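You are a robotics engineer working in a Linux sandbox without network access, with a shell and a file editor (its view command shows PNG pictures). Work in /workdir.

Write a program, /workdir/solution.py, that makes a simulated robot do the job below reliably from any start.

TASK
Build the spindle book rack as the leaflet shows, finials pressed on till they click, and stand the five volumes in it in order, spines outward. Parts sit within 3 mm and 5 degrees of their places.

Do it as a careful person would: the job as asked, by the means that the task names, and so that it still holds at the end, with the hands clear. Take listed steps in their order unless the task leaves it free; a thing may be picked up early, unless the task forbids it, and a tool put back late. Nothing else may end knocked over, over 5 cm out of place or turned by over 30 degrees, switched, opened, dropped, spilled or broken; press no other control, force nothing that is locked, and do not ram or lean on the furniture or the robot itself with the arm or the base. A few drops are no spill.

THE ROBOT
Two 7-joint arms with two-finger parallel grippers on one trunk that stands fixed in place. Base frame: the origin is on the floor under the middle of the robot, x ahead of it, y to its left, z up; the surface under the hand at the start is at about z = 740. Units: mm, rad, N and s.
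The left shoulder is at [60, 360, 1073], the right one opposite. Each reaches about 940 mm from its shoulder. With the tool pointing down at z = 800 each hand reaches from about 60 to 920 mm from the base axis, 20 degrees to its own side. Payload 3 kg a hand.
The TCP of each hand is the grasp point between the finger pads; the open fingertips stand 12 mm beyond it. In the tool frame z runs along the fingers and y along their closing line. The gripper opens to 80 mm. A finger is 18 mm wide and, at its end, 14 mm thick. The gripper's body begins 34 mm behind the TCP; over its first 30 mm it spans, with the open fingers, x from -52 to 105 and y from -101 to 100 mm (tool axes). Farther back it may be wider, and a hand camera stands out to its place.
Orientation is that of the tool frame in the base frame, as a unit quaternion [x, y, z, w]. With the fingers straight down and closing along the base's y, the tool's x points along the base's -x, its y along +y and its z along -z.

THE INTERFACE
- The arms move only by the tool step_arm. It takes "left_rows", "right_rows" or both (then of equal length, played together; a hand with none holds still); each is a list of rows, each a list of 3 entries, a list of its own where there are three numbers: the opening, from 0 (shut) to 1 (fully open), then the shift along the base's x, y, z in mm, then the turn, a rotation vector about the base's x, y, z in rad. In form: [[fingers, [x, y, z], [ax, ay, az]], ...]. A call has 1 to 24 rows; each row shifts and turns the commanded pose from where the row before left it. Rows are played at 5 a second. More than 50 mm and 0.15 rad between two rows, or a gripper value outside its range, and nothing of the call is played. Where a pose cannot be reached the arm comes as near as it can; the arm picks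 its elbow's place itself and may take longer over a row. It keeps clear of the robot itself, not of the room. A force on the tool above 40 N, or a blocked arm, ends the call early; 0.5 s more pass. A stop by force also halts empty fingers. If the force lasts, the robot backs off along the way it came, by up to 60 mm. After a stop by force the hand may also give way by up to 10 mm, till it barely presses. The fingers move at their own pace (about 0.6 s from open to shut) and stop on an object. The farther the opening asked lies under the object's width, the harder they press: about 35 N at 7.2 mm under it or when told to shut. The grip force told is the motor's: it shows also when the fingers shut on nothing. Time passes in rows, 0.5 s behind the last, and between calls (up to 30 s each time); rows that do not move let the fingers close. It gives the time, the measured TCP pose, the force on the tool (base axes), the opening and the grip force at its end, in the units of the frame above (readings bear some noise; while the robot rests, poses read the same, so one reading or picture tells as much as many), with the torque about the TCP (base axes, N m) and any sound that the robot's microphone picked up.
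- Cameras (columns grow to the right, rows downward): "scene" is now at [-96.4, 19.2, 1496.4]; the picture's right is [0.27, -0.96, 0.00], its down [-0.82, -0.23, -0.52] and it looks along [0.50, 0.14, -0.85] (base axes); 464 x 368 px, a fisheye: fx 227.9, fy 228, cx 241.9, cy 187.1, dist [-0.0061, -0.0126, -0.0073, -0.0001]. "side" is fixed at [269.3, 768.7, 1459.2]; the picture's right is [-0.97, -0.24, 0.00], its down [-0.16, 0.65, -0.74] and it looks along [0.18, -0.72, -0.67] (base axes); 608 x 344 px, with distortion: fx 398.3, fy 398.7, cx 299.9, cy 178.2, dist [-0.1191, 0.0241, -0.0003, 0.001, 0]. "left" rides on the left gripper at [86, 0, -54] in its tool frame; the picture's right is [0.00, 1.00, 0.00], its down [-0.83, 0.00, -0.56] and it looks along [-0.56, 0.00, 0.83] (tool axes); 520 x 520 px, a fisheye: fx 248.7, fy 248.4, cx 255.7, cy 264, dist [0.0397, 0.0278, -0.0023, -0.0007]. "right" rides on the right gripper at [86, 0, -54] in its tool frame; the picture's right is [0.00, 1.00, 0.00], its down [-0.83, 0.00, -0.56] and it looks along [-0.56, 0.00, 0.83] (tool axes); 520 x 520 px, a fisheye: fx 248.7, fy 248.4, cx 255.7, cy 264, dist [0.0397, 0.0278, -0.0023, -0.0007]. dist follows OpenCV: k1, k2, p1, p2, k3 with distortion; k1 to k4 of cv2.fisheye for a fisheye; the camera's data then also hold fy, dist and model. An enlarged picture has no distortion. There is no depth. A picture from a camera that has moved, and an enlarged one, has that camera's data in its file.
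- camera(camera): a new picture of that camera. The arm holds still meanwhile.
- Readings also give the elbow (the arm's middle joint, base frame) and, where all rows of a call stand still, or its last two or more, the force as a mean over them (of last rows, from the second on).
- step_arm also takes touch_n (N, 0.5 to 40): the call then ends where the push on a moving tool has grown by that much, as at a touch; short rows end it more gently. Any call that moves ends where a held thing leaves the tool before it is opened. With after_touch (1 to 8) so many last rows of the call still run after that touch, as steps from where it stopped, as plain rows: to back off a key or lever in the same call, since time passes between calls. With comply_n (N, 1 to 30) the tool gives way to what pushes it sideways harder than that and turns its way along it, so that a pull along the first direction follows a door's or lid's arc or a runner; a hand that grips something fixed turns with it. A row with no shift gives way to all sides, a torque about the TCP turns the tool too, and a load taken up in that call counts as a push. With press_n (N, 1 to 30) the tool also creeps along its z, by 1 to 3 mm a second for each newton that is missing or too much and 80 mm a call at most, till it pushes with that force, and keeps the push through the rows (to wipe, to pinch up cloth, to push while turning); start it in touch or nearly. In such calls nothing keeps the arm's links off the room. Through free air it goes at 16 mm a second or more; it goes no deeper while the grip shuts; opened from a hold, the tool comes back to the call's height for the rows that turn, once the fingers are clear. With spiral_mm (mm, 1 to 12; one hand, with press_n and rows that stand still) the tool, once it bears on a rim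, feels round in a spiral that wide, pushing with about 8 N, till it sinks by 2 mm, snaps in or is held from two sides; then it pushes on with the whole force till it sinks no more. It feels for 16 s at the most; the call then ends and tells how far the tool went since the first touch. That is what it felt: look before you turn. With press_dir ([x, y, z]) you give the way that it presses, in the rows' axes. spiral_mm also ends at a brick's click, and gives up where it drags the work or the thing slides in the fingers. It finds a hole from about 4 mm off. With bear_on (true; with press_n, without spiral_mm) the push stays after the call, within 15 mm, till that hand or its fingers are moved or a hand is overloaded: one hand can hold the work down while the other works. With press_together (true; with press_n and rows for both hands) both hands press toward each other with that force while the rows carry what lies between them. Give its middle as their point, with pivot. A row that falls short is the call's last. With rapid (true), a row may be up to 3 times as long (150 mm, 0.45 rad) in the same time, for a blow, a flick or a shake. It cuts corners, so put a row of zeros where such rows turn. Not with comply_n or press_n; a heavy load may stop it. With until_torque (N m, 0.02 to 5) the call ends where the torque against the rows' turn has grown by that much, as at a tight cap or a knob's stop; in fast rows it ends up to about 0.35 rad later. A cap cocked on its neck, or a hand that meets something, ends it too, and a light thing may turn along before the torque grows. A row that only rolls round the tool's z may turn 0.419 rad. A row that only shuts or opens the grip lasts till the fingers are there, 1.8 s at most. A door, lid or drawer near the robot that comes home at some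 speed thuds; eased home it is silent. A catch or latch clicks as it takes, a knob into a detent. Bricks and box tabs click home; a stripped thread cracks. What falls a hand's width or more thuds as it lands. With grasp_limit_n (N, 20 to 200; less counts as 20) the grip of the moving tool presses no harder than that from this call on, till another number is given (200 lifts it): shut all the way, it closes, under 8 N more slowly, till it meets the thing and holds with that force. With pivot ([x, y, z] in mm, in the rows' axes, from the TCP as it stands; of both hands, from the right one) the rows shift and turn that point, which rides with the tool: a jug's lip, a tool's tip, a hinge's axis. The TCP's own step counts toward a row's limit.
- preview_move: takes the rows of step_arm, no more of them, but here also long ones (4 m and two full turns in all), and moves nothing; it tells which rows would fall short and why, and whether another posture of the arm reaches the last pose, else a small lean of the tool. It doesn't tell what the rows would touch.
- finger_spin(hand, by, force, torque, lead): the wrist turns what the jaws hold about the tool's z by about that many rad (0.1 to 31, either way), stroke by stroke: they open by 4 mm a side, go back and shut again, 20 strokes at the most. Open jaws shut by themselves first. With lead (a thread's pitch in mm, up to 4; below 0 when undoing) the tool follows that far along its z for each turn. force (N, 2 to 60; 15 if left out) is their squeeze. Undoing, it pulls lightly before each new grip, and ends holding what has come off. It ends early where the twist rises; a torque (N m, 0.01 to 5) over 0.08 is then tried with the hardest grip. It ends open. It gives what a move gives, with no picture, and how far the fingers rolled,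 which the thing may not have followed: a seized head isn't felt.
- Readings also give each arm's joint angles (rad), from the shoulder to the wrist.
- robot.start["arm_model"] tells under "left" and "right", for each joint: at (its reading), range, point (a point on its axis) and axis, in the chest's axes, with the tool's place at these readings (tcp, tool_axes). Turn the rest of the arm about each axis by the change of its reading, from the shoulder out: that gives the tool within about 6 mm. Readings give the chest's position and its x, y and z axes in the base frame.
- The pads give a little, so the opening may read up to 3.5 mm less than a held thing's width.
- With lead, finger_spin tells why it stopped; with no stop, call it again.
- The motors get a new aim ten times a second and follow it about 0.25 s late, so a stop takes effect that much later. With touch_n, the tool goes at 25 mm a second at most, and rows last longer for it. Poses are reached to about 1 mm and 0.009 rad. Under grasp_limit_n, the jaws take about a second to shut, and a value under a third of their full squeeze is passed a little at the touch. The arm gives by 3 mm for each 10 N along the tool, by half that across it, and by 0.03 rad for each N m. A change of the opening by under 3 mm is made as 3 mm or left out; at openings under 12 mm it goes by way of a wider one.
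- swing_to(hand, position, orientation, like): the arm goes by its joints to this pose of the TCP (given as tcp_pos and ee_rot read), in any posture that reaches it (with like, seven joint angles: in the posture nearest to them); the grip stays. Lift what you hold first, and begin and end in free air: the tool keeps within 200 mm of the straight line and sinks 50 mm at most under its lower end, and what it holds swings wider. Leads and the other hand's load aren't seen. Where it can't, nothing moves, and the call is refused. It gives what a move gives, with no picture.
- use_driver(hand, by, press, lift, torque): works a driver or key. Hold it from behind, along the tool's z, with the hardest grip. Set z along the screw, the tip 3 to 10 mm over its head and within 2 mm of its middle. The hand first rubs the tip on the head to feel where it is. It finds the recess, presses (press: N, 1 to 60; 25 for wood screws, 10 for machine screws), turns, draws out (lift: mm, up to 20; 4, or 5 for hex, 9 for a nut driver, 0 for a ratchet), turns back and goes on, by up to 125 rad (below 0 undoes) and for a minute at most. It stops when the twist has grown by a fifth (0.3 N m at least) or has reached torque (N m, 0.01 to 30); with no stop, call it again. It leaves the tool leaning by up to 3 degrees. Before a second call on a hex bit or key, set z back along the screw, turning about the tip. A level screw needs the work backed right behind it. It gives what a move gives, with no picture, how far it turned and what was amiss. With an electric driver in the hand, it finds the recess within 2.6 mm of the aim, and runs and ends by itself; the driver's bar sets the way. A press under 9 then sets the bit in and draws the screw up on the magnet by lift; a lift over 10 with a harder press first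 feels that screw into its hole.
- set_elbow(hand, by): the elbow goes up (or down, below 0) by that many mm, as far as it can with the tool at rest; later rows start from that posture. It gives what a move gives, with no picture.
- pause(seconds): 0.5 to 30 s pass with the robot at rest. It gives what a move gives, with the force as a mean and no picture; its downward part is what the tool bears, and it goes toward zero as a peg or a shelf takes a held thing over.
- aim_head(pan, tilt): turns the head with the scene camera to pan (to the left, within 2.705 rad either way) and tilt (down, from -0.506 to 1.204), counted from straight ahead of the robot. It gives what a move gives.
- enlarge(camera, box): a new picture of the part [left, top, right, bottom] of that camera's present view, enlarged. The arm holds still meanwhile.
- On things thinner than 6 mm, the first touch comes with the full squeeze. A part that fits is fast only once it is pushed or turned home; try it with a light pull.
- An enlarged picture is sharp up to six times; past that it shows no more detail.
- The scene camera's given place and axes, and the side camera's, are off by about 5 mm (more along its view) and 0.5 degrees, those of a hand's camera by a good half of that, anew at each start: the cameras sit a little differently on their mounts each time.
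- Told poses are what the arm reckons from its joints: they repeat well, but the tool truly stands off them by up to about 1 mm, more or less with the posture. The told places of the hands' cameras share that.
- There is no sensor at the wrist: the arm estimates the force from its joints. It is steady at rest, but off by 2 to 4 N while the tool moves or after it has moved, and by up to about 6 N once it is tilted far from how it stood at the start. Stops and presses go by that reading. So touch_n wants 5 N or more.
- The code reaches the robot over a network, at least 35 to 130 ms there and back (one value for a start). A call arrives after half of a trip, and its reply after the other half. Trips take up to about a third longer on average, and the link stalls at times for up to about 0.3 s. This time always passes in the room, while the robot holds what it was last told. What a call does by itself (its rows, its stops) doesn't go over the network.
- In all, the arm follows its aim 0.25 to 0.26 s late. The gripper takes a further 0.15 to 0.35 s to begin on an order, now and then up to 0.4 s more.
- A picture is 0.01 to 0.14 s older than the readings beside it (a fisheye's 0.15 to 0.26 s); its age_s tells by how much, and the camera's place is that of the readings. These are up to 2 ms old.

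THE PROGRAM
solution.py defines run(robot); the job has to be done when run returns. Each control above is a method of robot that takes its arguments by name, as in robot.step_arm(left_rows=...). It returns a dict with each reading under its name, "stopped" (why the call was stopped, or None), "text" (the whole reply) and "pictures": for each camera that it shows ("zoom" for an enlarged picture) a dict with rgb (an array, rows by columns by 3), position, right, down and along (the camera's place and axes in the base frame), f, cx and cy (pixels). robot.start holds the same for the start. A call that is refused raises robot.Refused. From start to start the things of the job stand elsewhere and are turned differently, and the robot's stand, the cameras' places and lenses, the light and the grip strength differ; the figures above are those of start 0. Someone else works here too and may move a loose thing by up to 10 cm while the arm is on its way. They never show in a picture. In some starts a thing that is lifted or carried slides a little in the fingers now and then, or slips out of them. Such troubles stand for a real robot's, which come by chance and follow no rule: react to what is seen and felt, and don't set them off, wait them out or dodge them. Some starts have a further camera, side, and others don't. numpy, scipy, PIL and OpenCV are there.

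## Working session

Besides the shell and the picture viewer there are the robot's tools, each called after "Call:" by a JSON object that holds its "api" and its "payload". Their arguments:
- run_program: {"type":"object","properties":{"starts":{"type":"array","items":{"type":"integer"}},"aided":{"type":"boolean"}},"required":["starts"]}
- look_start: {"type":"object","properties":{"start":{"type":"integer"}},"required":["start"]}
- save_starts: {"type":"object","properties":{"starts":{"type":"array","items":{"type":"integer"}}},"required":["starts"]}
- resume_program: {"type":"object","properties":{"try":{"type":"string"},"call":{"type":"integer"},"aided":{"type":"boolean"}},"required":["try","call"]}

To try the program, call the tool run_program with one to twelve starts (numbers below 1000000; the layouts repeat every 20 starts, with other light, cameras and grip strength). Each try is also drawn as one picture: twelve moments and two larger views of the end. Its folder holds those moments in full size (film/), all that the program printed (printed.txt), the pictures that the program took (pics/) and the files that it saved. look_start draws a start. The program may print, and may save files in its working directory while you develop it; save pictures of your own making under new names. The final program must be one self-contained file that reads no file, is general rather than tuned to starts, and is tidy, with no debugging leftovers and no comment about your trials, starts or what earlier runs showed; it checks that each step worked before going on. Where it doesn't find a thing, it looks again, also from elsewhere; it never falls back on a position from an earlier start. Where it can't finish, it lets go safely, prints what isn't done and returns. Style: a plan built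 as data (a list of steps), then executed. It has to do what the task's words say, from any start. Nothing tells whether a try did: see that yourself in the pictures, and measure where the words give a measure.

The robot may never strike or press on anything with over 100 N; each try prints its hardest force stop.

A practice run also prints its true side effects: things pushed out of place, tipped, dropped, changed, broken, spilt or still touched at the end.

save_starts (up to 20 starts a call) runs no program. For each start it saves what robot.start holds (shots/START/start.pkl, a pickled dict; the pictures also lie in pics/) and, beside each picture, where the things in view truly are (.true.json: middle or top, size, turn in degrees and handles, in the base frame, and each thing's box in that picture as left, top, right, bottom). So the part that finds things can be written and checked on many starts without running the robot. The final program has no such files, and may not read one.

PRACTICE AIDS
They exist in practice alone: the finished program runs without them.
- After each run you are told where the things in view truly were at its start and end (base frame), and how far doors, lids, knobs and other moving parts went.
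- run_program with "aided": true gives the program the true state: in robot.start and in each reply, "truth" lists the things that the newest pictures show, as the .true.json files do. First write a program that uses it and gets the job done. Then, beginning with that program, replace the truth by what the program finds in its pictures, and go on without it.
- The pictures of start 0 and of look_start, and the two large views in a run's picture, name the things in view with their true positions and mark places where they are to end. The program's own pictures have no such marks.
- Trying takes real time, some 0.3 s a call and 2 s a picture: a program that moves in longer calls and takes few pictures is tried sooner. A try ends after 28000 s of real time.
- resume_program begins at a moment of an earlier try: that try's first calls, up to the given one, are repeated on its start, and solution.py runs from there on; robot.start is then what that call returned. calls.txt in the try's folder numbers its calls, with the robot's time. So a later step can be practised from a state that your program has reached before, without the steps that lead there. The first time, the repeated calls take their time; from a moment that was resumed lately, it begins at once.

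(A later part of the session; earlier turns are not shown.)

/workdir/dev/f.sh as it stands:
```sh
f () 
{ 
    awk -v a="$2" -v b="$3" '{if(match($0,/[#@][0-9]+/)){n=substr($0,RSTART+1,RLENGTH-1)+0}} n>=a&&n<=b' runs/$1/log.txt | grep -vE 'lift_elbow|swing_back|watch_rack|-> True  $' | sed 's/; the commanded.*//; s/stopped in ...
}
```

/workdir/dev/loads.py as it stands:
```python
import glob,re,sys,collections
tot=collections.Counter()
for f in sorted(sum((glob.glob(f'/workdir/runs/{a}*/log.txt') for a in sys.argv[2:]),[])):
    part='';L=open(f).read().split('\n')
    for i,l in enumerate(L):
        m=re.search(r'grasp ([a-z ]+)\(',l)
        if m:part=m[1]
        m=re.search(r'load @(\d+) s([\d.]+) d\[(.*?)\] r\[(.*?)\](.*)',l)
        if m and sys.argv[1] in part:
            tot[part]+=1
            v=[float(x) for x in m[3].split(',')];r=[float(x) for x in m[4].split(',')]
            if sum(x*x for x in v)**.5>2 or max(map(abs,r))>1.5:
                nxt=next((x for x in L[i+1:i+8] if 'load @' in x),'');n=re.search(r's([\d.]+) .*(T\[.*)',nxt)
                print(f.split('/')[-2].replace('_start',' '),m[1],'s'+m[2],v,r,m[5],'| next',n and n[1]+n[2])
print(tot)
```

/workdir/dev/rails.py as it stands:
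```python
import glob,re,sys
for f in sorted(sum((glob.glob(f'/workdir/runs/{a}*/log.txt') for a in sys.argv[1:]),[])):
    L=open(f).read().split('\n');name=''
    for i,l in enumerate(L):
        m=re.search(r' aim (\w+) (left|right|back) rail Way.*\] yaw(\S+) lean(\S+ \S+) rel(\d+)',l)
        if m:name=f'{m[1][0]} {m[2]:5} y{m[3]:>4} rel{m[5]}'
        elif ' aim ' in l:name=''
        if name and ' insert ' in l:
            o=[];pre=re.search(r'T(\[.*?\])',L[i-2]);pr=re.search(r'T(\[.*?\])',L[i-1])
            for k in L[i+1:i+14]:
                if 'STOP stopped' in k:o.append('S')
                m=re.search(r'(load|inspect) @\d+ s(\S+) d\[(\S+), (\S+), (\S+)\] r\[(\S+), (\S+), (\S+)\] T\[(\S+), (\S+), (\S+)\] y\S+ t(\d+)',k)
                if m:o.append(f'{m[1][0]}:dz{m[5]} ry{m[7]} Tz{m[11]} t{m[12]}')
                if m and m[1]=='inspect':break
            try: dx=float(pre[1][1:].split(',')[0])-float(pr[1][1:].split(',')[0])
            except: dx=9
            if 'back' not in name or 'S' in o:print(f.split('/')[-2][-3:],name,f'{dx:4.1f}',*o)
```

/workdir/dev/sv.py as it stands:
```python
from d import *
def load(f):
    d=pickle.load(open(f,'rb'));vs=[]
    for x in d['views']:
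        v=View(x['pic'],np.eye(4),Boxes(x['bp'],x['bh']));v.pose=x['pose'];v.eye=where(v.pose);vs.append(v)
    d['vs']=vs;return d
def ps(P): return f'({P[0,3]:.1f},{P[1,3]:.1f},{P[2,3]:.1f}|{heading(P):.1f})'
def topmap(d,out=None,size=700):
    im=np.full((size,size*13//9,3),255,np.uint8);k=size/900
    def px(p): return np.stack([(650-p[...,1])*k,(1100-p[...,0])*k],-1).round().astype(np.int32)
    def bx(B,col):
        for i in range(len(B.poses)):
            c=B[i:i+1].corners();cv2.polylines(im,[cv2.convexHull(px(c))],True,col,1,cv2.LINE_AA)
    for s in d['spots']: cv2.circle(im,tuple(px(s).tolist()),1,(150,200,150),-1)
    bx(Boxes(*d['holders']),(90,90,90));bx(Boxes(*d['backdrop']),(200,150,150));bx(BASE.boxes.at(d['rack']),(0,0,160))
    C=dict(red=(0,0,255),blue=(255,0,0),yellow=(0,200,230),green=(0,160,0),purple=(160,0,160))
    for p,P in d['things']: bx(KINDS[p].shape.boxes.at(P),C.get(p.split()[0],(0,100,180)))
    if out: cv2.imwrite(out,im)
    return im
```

```bash
cd /workdir; for p in spindle rail volume; do dev/py dev/loads.py $p 049 050 | sed 's/, /,/g; s/| next/|/; s/-0\.0/0/g; s/0\.0/0/g' | cut -c1-130 | awk -v p=$p 'p!="volume"|| NR%3==0' | head -42; done
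```

```text
049 200 593 s0.64 [1.7,-0.3,-1.4] [-0.1,-0.3,0]  T[0.1,1.2,1.5] y15 t0 | 0.58T[0.2,-0.1,0.9] y14 t0
049 211 434 s0.71 [1.7,-0.8,-2.3] [-0.4,1.5,0]  T[-2.4,-0.5,3.0] y-0 t0 | 0.69T[-1.7,-1.3,2.1] y-0 t2
049 242 436 s0.65 [0.3,0.2,-5.0] [0.2,2.6,0]  T[-2.1,-2.3,1.5] y33 t0 | 0.65T[-2.2,-2.5,1.6] y34 t3
049 242 470 s0.73 [2.1,-0.3,-2.3] [-0.2,1.0,0]  T[-1.6,-1.0,2.9] y-15 t0 | 0.69T[-0.5,-0.1,1.6] y-14 t1
049 247 432 s0.66 [1.3,0.2,-2.0] [0,0.5,0]  T[-0.2,-0.7,2.7] y-14 t0 | 0.66T[0.1,0.2,1.2] y-15 t1
049 247 461 s0.60 [1.8,-0.2,-2.6] [0,0.5,0]  T[-1.8,0.1,2.8] y-15 t0 | 0.66T[-0.5,0,1.7] y-15 t1
049 250 383 s0.64 [2.2,-0.5,-3.2] [-0.3,0.5,0]  T[-1.3,-0.9,3.3] y-15 t0 | 0.63T[-0.2,-0.5,3.0] y-15 t1
049 250 443 s0.52 [1.1,0.1,-3.0] [0.1,1.2,0]  T[-0.4,-0.4,3.1] y-15 t0 | 0.53T[-0.1,-0.6,2.4] y-15 t1
049 257 402 s0.76 [0.7,0.1,-2.3] [0.1,1.2,0]  T[-0.1,-0.6,2.5] y30 t0 | 0.65T[0.1,-0.6,1.9] y30 t1
049 258 402 s0.53 [0.2,0.3,-15.6] [0.1,0.3,0]  T[-0.3,0.3,2.3] y-11 t0 | 0.53T[-0.2,-0.5,1.4] y-11 t1
049 259 494 s0.63 [2.3,-1.4,-15.9] [-0.7,0.5,0]  T[-1.5,0.2,3.6] y-1 t0 | 0.63T[-1.3,-0.6,2.5] y-0 t1
049 259 499 s0.63 [-1.2,0.7,1.5] [0.3,0.4,0]  T[-1.3,-0.6,2.5] y-0 t1 | 0.63T[-0.7,-0.3,2.4] y-0 t1
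049 259 557 s0.47 [1.7,-0.5,-2.9] [-0.2,0.8,0]  T[-0.9,-1.0,3.2] y-15 t0 | 0.44T[0,-0.7,1.8] y-15 t1
050 259 938 s0.61 [0.5,0,-2.4] [0,1.3,0]  T[0.4,-0.1,2.4] y-0 t0 | 0.48T[0.7,1.1,0.4] y-0 t1
050 259 943 s0.48 [-0.3,0.2,2.5] [0,-1.6,0]  T[0.7,1.1,0.4] y-0 t1 | 0.53T[0.1,1.2,0.1] y0 t1
050 259 993 s0.61 [1.1,-0.3,-1.7] [0,-0.2,0]  T[-0.8,0.3,1.8] y-15 t0 | 0.65T[0.7,-0.2,1.0] y-15 t1
050 261 348 s0.65 [2.1,-0.4,-2.1] [0,0.2,0]  T[-1.7,0.9,2.3] y-14 t0 | 0.66T[-0.8,1.1,1.7] y-14 t0
050 263 361 s0.61 [1.2,-0.2,-1.7] [0,-0.2,0]  T[0.1,-0.2,2.3] y-15 t0 | 0.66T[0.6,-0.9,0.7] y-15 t0
050 266 483 s0.53 [1.0,0,-2.4] [0,0.8,0]  T[-0.6,-0.8,2.3] y-14 t0 | 0.52T[-0.8,-1.0,1.6] y-14 t1
050 269 294 s0.51 [1.2,0.1,-2.6] [0,0.7,0]  T[-0.9,-0.5,2.7] y-15 t0 | 0.52T[-0.5,-0.6,1.3] y-15 t1
050 269 358 s0.63 [1.5,-0.2,-1.6] [0,-0.3,0]  T[-0.8,-0.3,2.3] y-15 t0 | 0.69T[0.7,-0.1,1.6] y-15 t0
050 272 359 s0.57 [1.6,-0.1,-1.5] [0,-0.1,0]  T[-0.7,-0.2,2.0] y-15 t0 | 0.61T[0.1,-0.4,1.1] y-15 t0
Counter({'spindle': 303})
049 200 165 s0.80 [-0.2,-0.2,-2.1] [0,0,0]  T[0.3,0.4,0.5] y0 t0 | None
049 211 577 s0.85 [-1.2,0,-2.5] [0,2.1,-0.1]  T[-0.2,0.2,0.3] y0 t3 | 0.80T[0,-0.1,1.0] y-0 t1
049 242 611 s0.69 [0.3,-0.1,-2.4] [0,1.4,0]  T[-0.5,-0.7,1.1] y-0 t3 | 0.56T[-0.2,-0.7,1.1] y-1 t3
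049 242 629 s0.57 [1.3,-0.1,1.3] [0,-5.6,0.2]  T[0.3,0.2,2.0] y0 t6 | 0.60T[0.8,-1.4,1.2] y0 t0
049 242 669 s0.76 [-1.0,0,-1.8] [0,-0.1,-0.2]  T[1.9,-0.3,-0.4] y-0 t1 | 0.72T[1.0,0.3,-0.3] y0 t0
049 246 659 s0.63 [-1.6,0.3,2.6] [0,-1.3,-0.2]  T[2.2,-0.3,-1.5] y-0 t3 | None
049 246 733 s0.61 [-1.2,0,2.0] [0,-1.9,-0.5]  T[1.7,-0.1,-0.8] y1 t3 | None
049 246 798 s0.61 [-1.0,0,2.3] [0,-1.9,-0.2]  T[1.1,-0.4,-0.9] y1 t3 | None
049 250 496 s0.65 [2.2,0,-1.1] [0,-3.8,-0.2]  T[-0.4,0.5,1.4] y-0 t6 | 0.69T[-0.5,-0.6,-0.2] y-0 t6
049 250 500 s0.69 [0.2,0,1.1] [0,-4.3,0.1]  T[-0.5,-0.6,-0.2] y-0 t6 | 0.73T[-0.4,-0.6,-1.1] y0 t1
049 253 494 s0.79 [1.2,-0.1,2.6] [0,-7.1,-0.1]  T[0.3,0.4,-4.4] y-0 t4 | 0.76T[-0.6,0.2,-5.7] y-0 t2
049 257 539 s0.81 [0.4,-0.1,3.5] [0,-1.7,0]  T[0.3,-1.0,-5.7] y0 t1 | 0.78T[0,-0.7,-6.0] y0 t2
049 257 597 s0.71 [-1.8,-0.3,2.2] [0,1.4,0]  T[2.6,-0.2,-1.0] y-0 t0 | None
049 258 450 s0.80 [-0.9,-0.1,-9.4] [0,-0.3,0.1]  T[0.5,0.4,0.3] y-0 t1 | 0.75T[0.6,0.5,0.1] y-0 t0
049 258 558 s0.91 [0.5,0,-0.8] [0,-3.3,-0.1]  T[1.9,-0.4,1.2] y-0 t4 | None
049 259 600 s0.74 [0.3,0,4.9] [0,-2.5,0]  T[0.7,0.4,-8.7] y0 t2 | 0.70T[0.7,0.7,-8.0] y-0 t7
049 259 688 s0.87 [-1.8,-0.2,-4.3] [0,3.1,-0.2]  T[-0.3,0.3,-0.1] y-0 t4 | 0.82T[-0.7,-0.4,-0.2] y0 t0
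050 258 501 s0.86 [-1.6,-0.2,-1.0] [0,2.3,0]  T[1.1,0.4,0.2] y-0 t2 | 0.89T[0.2,0.5,0.7] y-0 t0
050 259 178 s0.77 [-0.2,-0.1,-3.0] [0,0.3,0]  T[0.9,0.6,-0.6] y0 t0 | None
050 259 1085 s0.71 [0.1,-0.2,2.7] [0,-1.3,0]  T[0,0.8,-4.4] y-0 t1 | 0.74T[0.9,-0.1,-4.7] y-0 t2
050 259 1095 s0.72 [0.3,0,3.1] [0,-1.5,0]  T[0.6,0.1,-7.7] y0 t2 | None
050 259 1149 s0.87 [-0.4,-0.2,1.4] [0,-2.9,0]  T[1.6,-0.2,-1.3] y0 t4 | None
050 259 1861 s0.46 [-0.2,0,-2.0] [0,0.9,0]  T[-4.4,204.5,-53.4] y0 t8 | None
050 261 494 s0.63 [1.1,-0.2,2.3] [0,-1.7,0]  T[1.0,-0.4,-2.0] y-0 t0 | None
050 262 537 s0.68 [1.1,0,-0.7] [0,-5.5,0]  T[0.3,0.3,1.4] y0 t6 | 0.76T[0.2,-0.5,0.1] y0 t0
050 262 594 s0.70 [0,-0.2,1.3] [0,-2.9,0]  T[2.0,0,-1.5] y-0 t5 | None
050 263 620 s0.84 [0.5,0,0.9] [0,-2.4,0]  T[-0.7,0,1.2] y-0 t2 | None
050 263 668 s0.82 [3.2,-0.1,-2.6] [0,-1.5,0]  T[-0.8,-0.1,0.8] y-0 t3 | 0.81T[-0.8,0.3,1.2] y-0 t3
050 263 685 s0.85 [1.1,0.1,0.7] [0,-2.8,0]  T[-1.2,-0.5,0.9] y-0 t3 | None
050 263 750 s0.84 [0.6,0,1.0] [0,-3.1,0]  T[-0.1,0.3,0.8] y-0 t3 | 0.78T[-0.2,0.3,0.4] y-0 t1
050 264 546 s0.78 [0.7,-0.1,0.6] [0,-1.6,0]  T[-0.7,3.0,-1.2] y0 t1 | 0.79T[-0.6,4.4,-0.1] y0 t1
050 264 580 s0.78 [1.1,-0.1,0.1] [0,-2.3,0]  T[-0.5,3.9,-1.3] y0 t0 | 0.83T[2.9,0,1.0] y-0 t6
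050 264 588 s0.83 [0.4,-0.1,-1.5] [0,2.4,0]  T[2.9,0,1.0] y-0 t6 | None
050 264 609 s0.78 [1.7,0,-3.6] [0,-5.6,0]  T[-0.4,4.2,-0.3] y0 t3 | 0.77T[-1.0,5.0,-1.5] y1 t2
050 264 635 s0.74 [1.0,-0.1,-0.1] [0,-2.9,0]  T[-0.9,4.6,-1.7] y0 t0 | 0.74T[-0.4,2.9,-1.6] y0 t0
050 264 639 s0.74 [2.0,0,-0.8] [0,-2.8,0]  T[-0.4,2.9,-1.6] y0 t0 | 0.82T[-0.6,3.7,-1.0] y0 t3
050 264 647 s0.70 [1.3,-0.2,1.7] [0,-0.7,0]  T[-0.6,1.8,-3.1] y0 t2 | 0.75T[-0.8,1.8,-2.7] y0 t3
050 269 578 s0.81 [1.6,0.2,1.6] [0,-0.8,0]  T[0.9,-0.5,-0.7] y-0 t1 | None
050 272 482 s0.72 [1.4,0,-2.3] [0,-6.9,0]  T[0.3,0.5,0.6] y-0 t6 | 0.73T[0.5,-0.3,-0.9] y-0 t1
050 272 521 s0.86 [0.5,0,-2.5] [0,2.7,0]  T[-0.3,-0.3,1.1] y0 t3 | 0.88T[-0.5,-0.4,1.1] y0 t0
Counter({'short rail': 338,'long rail': 178})
049 208 759 s0.85 [0.2,-1.1,-15.1] [-0.5,-0.1,-0.2]  T[0.4,1.0,-0.8] y-0 t1 | 0.83T[0.4,-0.1,-0.5] y0 t1
049 246 1087 s0.77 [-0.9,-2.6,-0.9] [-1.1,0.3,0]  T[0.5,-0.9,1.0] y0 t0 | 0.77T[0.2,-0.1,1.2] y0 t1
049 247 956 s0.81 [1.4,-1.4,0.3] [-0.6,-0.5,0]  T[0.7,0.5,-0.6] y-1 t0 | 0.80T[0.1,0.7,-0.4] y-0 t0
049 259 1035 s0.82 [-0.6,2.7,-0.9] [0.7,0.2,-0.1]  T[-2.0,-0.4,0.5] y0 t0 | 0.81T[-1.5,-0.1,0.6] y0 t0
049 259 1115 s0.44 [0.3,-25.3,3.7] [-10.4,-0.1,0.1]  T[89.6,229.1,-98.0] y-1 t0 | 0.27T[76.6,228.6,-93.7] y-1 t0
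```

```bash
cd /workdir; . dev/f.sh; f 050_start259 1060 1215 130 | grep -v "inspect @" | cut -c1-120
```

```text
 #1063 inspect right front right spindle
  re_rack @1065 s0.54 d[-0.5,0.5,0.1] r[0.0,0.0,-0.3] T[0.2,0.9,-0.1] y-0 t0
  -> (0.1,0.2,0.5|-0.0)  
#1065 install back rail
 #1065 grasp long rail(559.9,-400.4,740.7|15.0) Way[right c4.9 [560.0,-400.0,755.0] yaw15 lean[0.0,0.0] rel0.0]
  resting @1071 s0.73 d[0.1,0.1,0.8] r[0.0,0.0,-0.0]
  -> None gap17.2 
 #1075 bring right back rail
   load @1081 s0.72 d[0.1,0.1,0.5] r[-0.0,-0.7,-0.0] T[-0.3,1.0,-1.6] y-0 t0
   re_rack @1081 s0.67 d[-0.0,1.2,-0.4] r[0.0,0.0,0.1] T[-1.0,0.9,0.4] y-0 t0
  -> Way[right c3.6 [551.0,33.0,859.0] yaw89 lean[0.0,0.0] rel12]  
 #1081 aim right back rail Way[right c3.6 [551.0,33.0,859.0] yaw89 lean[0.0,0.0] rel12]
  load @1085 s0.71 d[0.1,-0.2,2.7] r[-0.0,-1.3,0.0] T[0.0,0.8,-4.4] y-0 t1
  load @1088 s0.74 d[0.1,0.3,-0.3] r[-0.0,-0.1,0.0] T[0.9,-0.1,-4.7] y-0 t2
  re_rack @1088 s0.64 d[-0.5,-0.8,-0.8] r[0.0,0.0,0.1] T[-0.2,0.5,0.8] y-0 t0
  load @1091 s0.76 d[-0.1,0.0,0.1] r[-0.0,-0.1,0.0] T[0.3,0.3,-4.2] y0 t2
  re_rack @1091 s0.63 d[0.3,-0.0,-1.0] r[0.0,0.0,-0.0] T[-0.1,0.7,1.0] y-0 t0
 #1091 insert right Way[right c3.6 [551.0,33.0,859.0] yaw89 lean[0.0,0.0] rel12]
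  load @1095 s0.72 d[0.3,-0.0,3.1] r[-0.0,-1.5,0.0] T[0.6,0.1,-7.7] y0 t2
  -> True F[0.5,0.2,0.0] gap17.2 
 #1097 inspect right back rail
  re_rack @1099 s0.56 d[0.6,0.8,-0.4] r[0.0,0.0,-0.2] T[-0.9,1.1,0.4] y-0 t0
  -> (-1.4,0.1,5.1|-0.5)  
 #1099 press back rail
   re_rack @1109 s0.67 d[-0.1,-1.2,-1.4] r[0.0,0.0,0.1] T[0.3,0.9,1.4] y-0 t0
  #1109 inspect left back rail
   re_rack @1111 s0.68 d[-0.9,0.2,-0.7] r[0.0,0.0,0.0] T[0.1,-0.0,0.7] y-0 t0
   -> (-0.2,-0.7,0.1|-0.0)  
   #1113 step_arm {'touch_n': 12} STOP row 14 (left hand): the force on the tool changed by as much as was asked
  #1114 inspect left back rail
   re_rack @1116 s0.68 d[0.1,0.1,-0.5] r[0.0,0.0,-0.0] T[-0.0,0.1,0.5] y-0 t0
   -> (-0.3,-0.7,0.0|0.1)  
  -> (0.92,(-0.3,-0.7,0.0|0.1))  
#1116 install left rail
 #1116 grasp short rail(302.3,-255.2,739.8|-59.5) Way[left c8.6 [302.0,-255.0,754.0] yaw-59 lean[0.0,0.0] rel0.0]
  resting @1123 s0.89 d[-0.2,-0.1,-0.2] r[0.0,0.0,-0.0]
  -> None gap17.4 
 #1127 bring left left rail
   load @1132 s0.85 d[-0.5,0.2,0.4] r[-0.0,0.1,0.0] T[0.8,-0.4,0.0] y-0 t2
   re_rack @1132 s0.71 d[0.9,0.1,-0.8] r[0.0,0.0,-0.0] T[-0.1,0.9,0.8] y-0 t0
  -> Way[left c7.1 [496.0,136.0,857.0] yaw-1 lean[0.0,0.0] rel11]  
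 #1132 aim left left rail Way[left c7.1 [496.0,136.0,857.0] yaw-1 lean[0.0,0.0] rel11]
  load @1136 s0.86 d[0.0,0.1,0.2] r[-0.0,0.0,0.0] T[1.1,-0.2,-0.3] y-0 t2
  load @1139 s0.87 d[0.3,-0.0,-0.2] r[-0.0,-0.1,0.0] T[-0.0,-0.6,0.6] y-0 t2
  load @1142 s0.86 d[0.3,-0.0,-0.2] r[-0.0,-0.1,0.0] T[0.4,0.3,0.7] y-0 t3
  re_rack @1142 s0.63 d[-0.4,0.8,-0.3] r[0.0,0.0,-0.0] T[0.3,0.1,0.3] y-0 t0
  load @1145 s0.84 d[0.0,-0.0,-0.0] r[-0.0,-0.0,-0.0] T[-0.3,-0.0,0.9] y0 t2
  re_rack @1145 s0.62 d[-0.3,0.0,-0.3] r[0.0,0.0,0.0] T[0.5,0.1,0.3] y-0 t0
 #1145 insert left Way[left c7.1 [496.0,136.0,857.0] yaw-1 lean[0.0,0.0] rel11]
  load @1149 s0.87 d[-0.4,-0.2,1.4] r[0.0,-2.9,-0.0] T[1.6,-0.2,-1.3] y0 t4
  -> True F[-1.0,-0.8,2.0] gap17.4 
 #1151 press left rail
   re_rack @1162 s0.49 d[0.5,-0.5,0.4] r[0.0,0.0,0.2] T[0.5,0.1,0.3] y-0 t0
   nd_rack @1162 s0.49 d[-2.1,-1.0,0.6] r[0.0,0.0,0.0]
   re_rack @1162 s0.49 d[0.5,-0.5,0.4] r[0.0,0.0,0.2] T[1.1,0.6,-0.4] y-0 t0
  #1162 inspect right left rail
   re_rack @1164 s0.45 d[0.9,0.7,-0.5] r[0.0,0.0,-0.2] T[0.4,-0.1,0.5] y-0 t0
   -> (0.0,-0.8,9.0|1.4)  
   #1166 step_arm {'touch_n': 12} STOP row 8 (right hand): the force on the tool changed by as much as was asked
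  #1167 inspect right left rail
   re_rack @1169 s0.45 d[0.0,-0.5,0.1] r[0.0,0.0,-0.3] T[0.9,0.5,-0.1] y0 t0
   -> (1.4,-2.8,12.9|0.4)  
  -> (15.50,(1.4,-2.8,12.9|0.4))  
 !! the left rail does not sit right
#1169 recover 0
#1172 install left rail
 #1197 grasp short rail(495.1,136.5,841.3|-0.5) Way[left c11.1 [513.0,136.0,858.0] yaw-0 lean[0.0,-8.0] rel0.0]
  resting @1203 s0.77 d[-0.4,0.6,-0.6] r[-0.1,-0.0,-0.6]
  -> None gap17.4 
 #1207 bring left left rail
   #1208 step_arm {'touch_n': 12} STOP row 5 (left hand): the held thing left the tool
  !! the short rail slipped out of the jaws
 !! the short rail slipped out of the jaws
#1208 recover 1
 #1211 search short rail(496.2,135.6,895.1|-1.3) 150
```

```bash
cd /workdir; dev/py dev/r.py 050_start259 1145 1149n 1164n; grep -A3 "left rail\|short rail" runs/050_start259/printed.txt | head -5; dev/py dev/rails.py 050 | cut -c1-150
```

```text
right rail <run_path>.Trouble: the short rail cannot be got at
off: front left spindle:[0.5, -4.8, 1.0]t6 back rail:[1.0, 3.0, 16.0]t12 left rail:[0.6, -8.7, 9.0]t10 right rail:[-191.2, -17.5, -58.0]t0 8 clicks 0 324 MB
246 l left  y-181 rel1 -0.7 l:dz0.5 ry-0.3 Tz-0.6 t1
246 l right y  -0 rel1 -1.4 l:dz1.2 ry0.2 Tz-0.2 t0 i:dz2.9 ry4.5 Tz0.5 t0
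258 r left  y  -3 rel11 -0.2 l:dz1.7 ry-1.5 Tz1.1 t2 l:dz0.1 ry0.0 Tz0.4 t0 i:dz0.3 ry-0.0 Tz0.9 t0
258 r right y 177 rel1  1.2 l:dz0.0 ry0.2 Tz1.5 t1 i:dz10.9 ry-3.7 Tz0.5 t0
259 l left  y  -1 rel11 -0.8 l:dz1.4 ry-2.9 Tz-1.3 t4 i:dz9.0 ry-5.7 Tz9.5 t8
259 l left  y  -1 rel11  0.1 l:dz0.8 ry-0.2 Tz-0.8 t1 i:dz7.4 ry-6.6 Tz7.5 t7
259 l left  y  -2 rel11  0.3 l:dz0.6 ry0.4 Tz-0.8 t2 i:dz7.1 ry-6.0 Tz8.0 t8
259 l right y  -1 rel1 -5.9 S l:dz0.5 ry0.4 Tz-15.2 t8 S l:dz0.1 ry-0.1 Tz-14.7 t8 S l:dz0.2 ry0.1 Tz-14.9 t8 S l:dz0.1 ry0.0 Tz-15.6 t8 S
259 l right y  -1 rel1 -6.0 S l:dz0.5 ry-0.1 Tz-16.0 t8 S l:dz0.1 ry-0.1 Tz-16.0 t8 S l:dz-0.3 ry0.1 Tz-15.9 t8 S l:dz0.1 ry-0.1 Tz-15.2 t8 S
261 l left  y  -4 rel1 -0.6 l:dz2.3 ry-1.7 Tz-2.0 t0 i:dz-0.2 ry-0.1 Tz0.1 t0
261 l right y-183 rel11  0.6 l:dz0.2 ry0.1 Tz0.4 t1 i:dz0.2 ry0.0 Tz-0.1 t0
262 l back  y -90 rel12  1.7 l:dz-0.7 ry-5.5 Tz1.4 t6 S l:dz0.7 ry0.3 Tz0.1 t0 l:dz0.5 ry0.2 Tz-0.3 t1 i:dz9.6 ry-2.0 Tz0.4 t0
262 l left  y   0 rel11  1.2 l:dz1.3 ry-2.9 Tz-1.5 t5 i:dz-0.6 ry-0.1 Tz0.4 t0
262 r right y   0 rel1 -0.3 l:dz0.7 ry-0.1 Tz0.3 t0 i:dz2.9 ry3.7 Tz0.4 t0
263 l left  y  -3 rel11 -1.3 l:dz0.9 ry-2.4 Tz1.2 t2 i:dz7.6 ry-6.6 Tz8.8 t8
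263 l left  y  -3 rel11 -1.4 l:dz0.7 ry-2.8 Tz0.9 t3 i:dz7.9 ry-6.4 Tz8.9 t8
263 l left  y  -3 rel11 -1.6 l:dz1.0 ry-3.1 Tz0.8 t3 l:dz0.2 ry-0.1 Tz0.4 t1
263 l right y  -3 rel1  0.4 l:dz1.1 ry0.2 Tz-0.7 t0 i:dz3.4 ry4.7 Tz0.5 t0
264 r back  y  94 rel6  0.9 S l:dz0.2 ry-0.4 Tz-0.8 t0 S l:dz0.3 ry-0.4 Tz-1.5 t0 S l:dz-0.2 ry-0.3 Tz-0.6 t0 S l:dz-0.4 ry-0.5 Tz-0.7 t0 S
264 r back  y  94 rel6  0.2 S l:dz0.3 ry-0.4 Tz-0.7 t0 S l:dz0.3 ry-0.4 Tz-2.1 t0 S l:dz-0.3 ry-0.4 Tz-1.6 t0 S l:dz-0.8 ry-1.2 Tz-1.4 t0 S
264 r back  y  94 rel6  0.5 S l:dz0.7 ry-0.7 Tz-2.0 t0 S l:dz-0.5 ry-0.5 Tz-1.1 t0 S l:dz-0.6 ry-1.4 Tz-0.6 t0 S l:dz-0.1 ry-2.9 Tz-1.7 t0 S
264 r left  y 184 rel1  0.5 l:dz0.1 ry0.3 Tz0.4 t0 i:dz-0.9 ry0.1 Tz0.8 t0
264 l right y-176 rel1  1.2 l:dz0.2 ry0.3 Tz1.4 t0 i:dz2.3 ry3.2 Tz-0.0 t0
265 l left  y  -0 rel1  0.3 l:dz0.3 ry-0.0 Tz-0.1 t0 i:dz-0.8 ry0.1 Tz0.4 t0
265 r right y   0 rel1 -0.8 l:dz0.7 ry0.3 Tz0.7 t0 i:dz1.7 ry3.9 Tz0.1 t0
269 l left  y   1 rel1 -1.1 l:dz0.1 ry0.3 Tz0.1 t0 i:dz-0.5 ry-0.0 Tz-0.2 t0
269 l right y   1 rel11  0.6 l:dz1.6 ry-0.8 Tz-0.7 t1 i:dz0.3 ry0.0 Tz0.2 t0
272 r back  y  99 rel6  1.5 S l:dz-2.3 ry-6.9 Tz0.6 t6 S l:dz0.0 ry-0.3 Tz-0.9 t1 l:dz0.3 ry-0.2 Tz-1.7 t1 i:dz0.8 ry0.5 Tz0.5 t0
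272 l left  y   9 rel1 -1.2 l:dz-0.1 ry-0.2 Tz1.1 t1 i:dz-0.9 ry-0.1 Tz0.4 t0
272 r right y   9 rel1 -0.2 l:dz0.3 ry0.1 Tz0.4 t0 i:dz10.4 ry1.1 Tz0.5 t0
```

View /workdir/tmp/o.png

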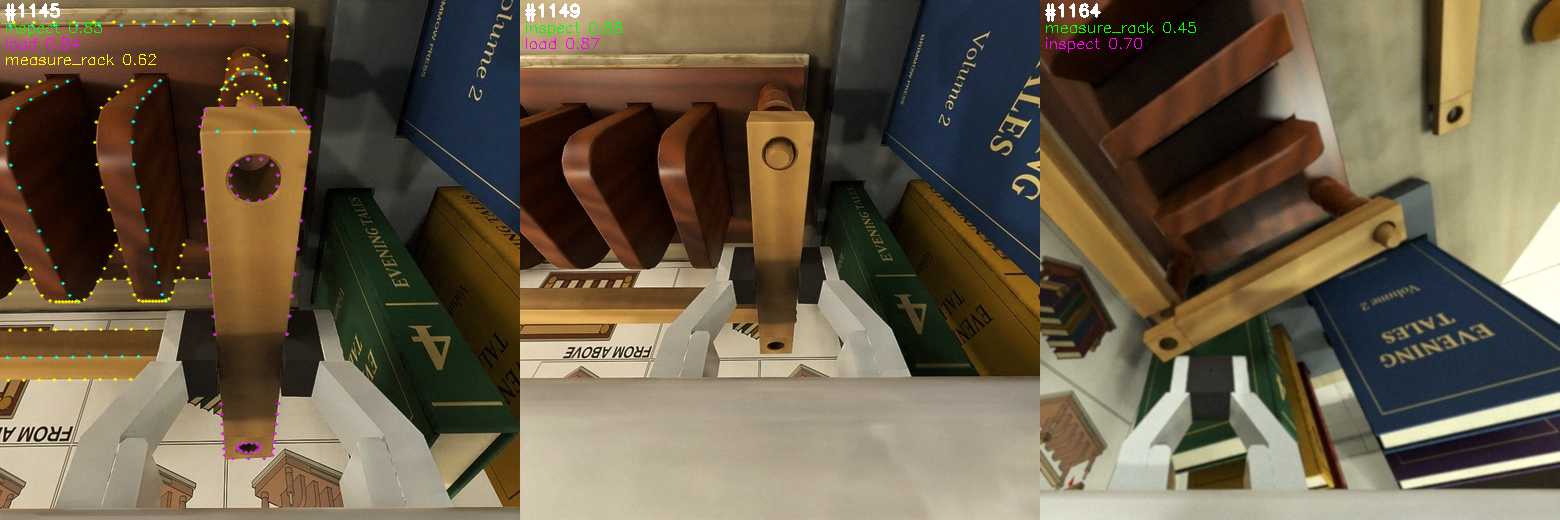

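```bash
cd /workdir; . dev/f.sh; f 050_start264 520 590 130 | grep -v "inspect @" | cut -c1-120 | sed -n '/install back rail/,$p' | head -32; dev/py dev/r.py 050_start264 536 546 556
```

```text
(no output)
```

View /workdir/tmp/o.png

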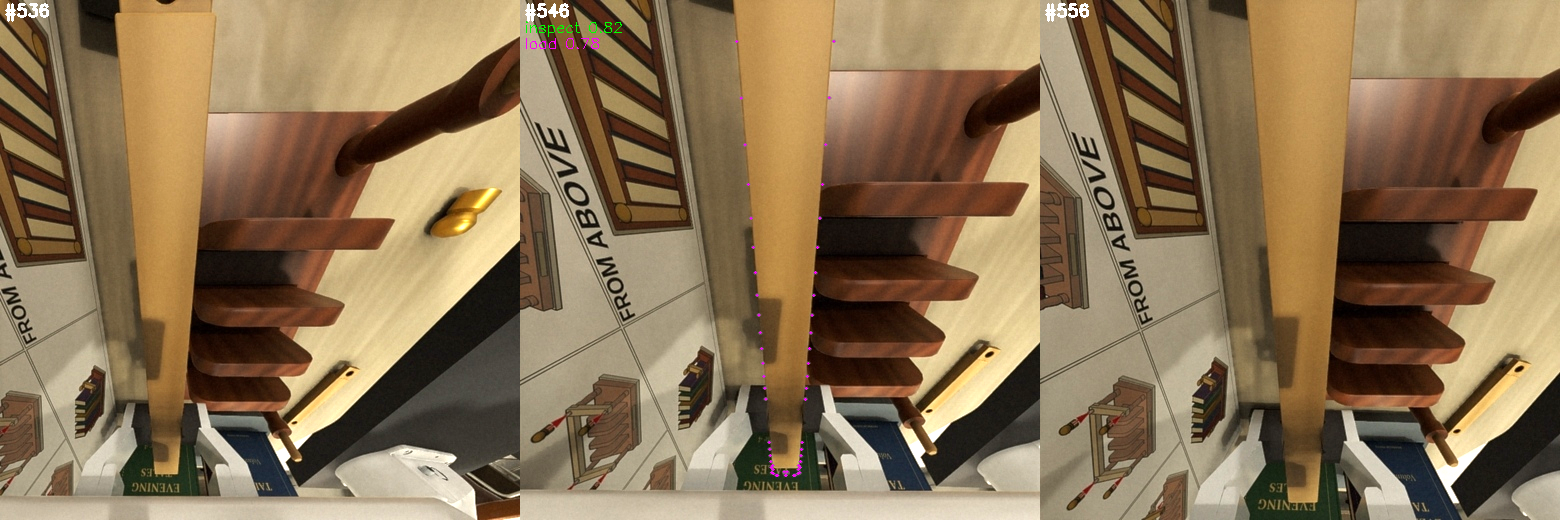

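```bash
cd /workdir; . dev/f.sh; f 050_start264 500 570 130 | grep -v "inspect @" | cut -c1-120 | sed -n '/install back rail/,$p' | head -32; sed -n 1,60p dev/src/20_shapes.py | grep -n "def \|class " 
```

```text
#500 install back rail
 #500 grasp long rail(501.6,-519.6,741.0|-15.2) Way[right c7.4 [531.0,-527.0,756.0] yaw-15 lean[0.0,0.0] rel0.0]
  resting @506 s0.75 d[-2.2,-0.2,0.3] r[0.0,0.0,-0.0]
  -> None gap17.0 
 #510 bring right back rail
   load @516 s0.74 d[0.3,0.2,-0.8] r[0.0,-0.6,-0.0] T[0.0,2.9,-0.3] y0 t1
   re_rack @516 s0.73 d[-0.7,0.6,-0.4] r[0.0,0.0,0.0] T[-1.2,0.7,0.4] y0 t0
  -> Way[right c5.0 [558.0,41.0,852.0] yaw94 lean[0.0,0.0] rel6]  
 #516 aim right back rail Way[right c5.0 [558.0,41.0,852.0] yaw94 lean[0.0,0.0] rel6]
  load @520 s0.75 d[-0.2,-0.1,0.5] r[0.0,0.1,-0.0] T[-0.9,3.1,-0.6] y0 t1
  load @523 s0.80 d[0.0,0.2,-0.7] r[-0.0,-0.4,-0.0] T[-0.4,2.5,0.3] y0 t1
  re_rack @523 s0.70 d[0.1,0.0,-0.6] r[0.0,0.0,0.0] T[-1.3,0.8,0.6] y0 t0
  load @526 s0.80 d[-0.5,-0.0,-0.2] r[0.0,0.0,-0.0] T[-0.4,3.5,-0.4] y0 t1
  re_rack @526 s0.70 d[-0.0,0.0,-0.6] r[0.0,0.0,-0.0] T[-1.3,0.7,0.6] y0 t0
 #526 insert right Way[right c5.0 [558.0,41.0,852.0] yaw94 lean[0.0,0.0] rel6]
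   #528 step_arm {'touch_n': 14} STOP row 5 (right hand): the force on the tool changed by as much as was asked
  load @530 s0.78 d[-0.0,-0.1,0.2] r[0.0,-0.4,0.0] T[-0.4,3.7,-0.8] y0 t0
   #532 step_arm {'touch_n': 14} STOP row 4 (right hand): the force on the tool changed by as much as was asked
  load @534 s0.78 d[0.1,-0.0,0.3] r[0.0,-0.4,0.0] T[-1.0,3.7,-1.5] y0 t0
   #536 step_arm {'touch_n': 14} STOP row 4 (right hand): the force on the tool changed by as much as was asked
  load @538 s0.79 d[-0.1,0.0,-0.2] r[-0.0,-0.3,0.0] T[-0.7,3.5,-0.6] y0 t0
   #540 step_arm {'touch_n': 14} STOP row 4 (right hand): the force on the tool changed by as much as was asked
  load @542 s0.76 d[0.2,-0.1,-0.4] r[0.0,-0.5,0.0] T[-1.1,4.0,-0.7] y0 t0
   #544 step_arm {'touch_n': 14} STOP row 4 (right hand): the force on the tool changed by as much as was asked
  load @546 s0.78 d[0.7,-0.1,0.6] r[0.0,-1.6,0.0] T[-0.7,3.0,-1.2] y0 t1
  -> False F[0.1,1.0,1.7] gap17.0 
 #547 bring right back rail
   load @550 s0.79 d[-1.1,-0.1,-1.3] r[0.0,0.5,0.0] T[-0.6,4.4,-0.1] y0 t1
   re_rack @550 s0.72 d[0.2,-0.3,-0.6] r[0.0,0.0,-0.0] T[-1.1,1.0,0.6] y0 t0
  -> Way[right c5.4 [558.0,42.0,850.0] yaw94 lean[0.0,4.0] rel6]  
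 #550 aim right back rail Way[right c5.4 [558.0,42.0,850.0] yaw94 lean[0.0,4.0] rel6]
  load @554 s0.78 d[-0.5,-0.2,0.7] r[0.0,0.4,0.0] T[-1.2,4.4,-0.5] y0 t1
9:def edge(point, along, out, first, second, contrast):
13:def moved(edges, pose):
20:def oblong(half_x, half_y, x=0.0, y=0.0):
24:def circle(radius, x=0.0, y=0.0, sides=16):
29:def stations(start, end, step):
34:def sides(corners, z, step):
43:def patch(corners, z, contrast, step=7.0):
48:def prism(corners, low, high, contrast, step=7.0, fewest=3):
58:def rims(profile, contrast):
```

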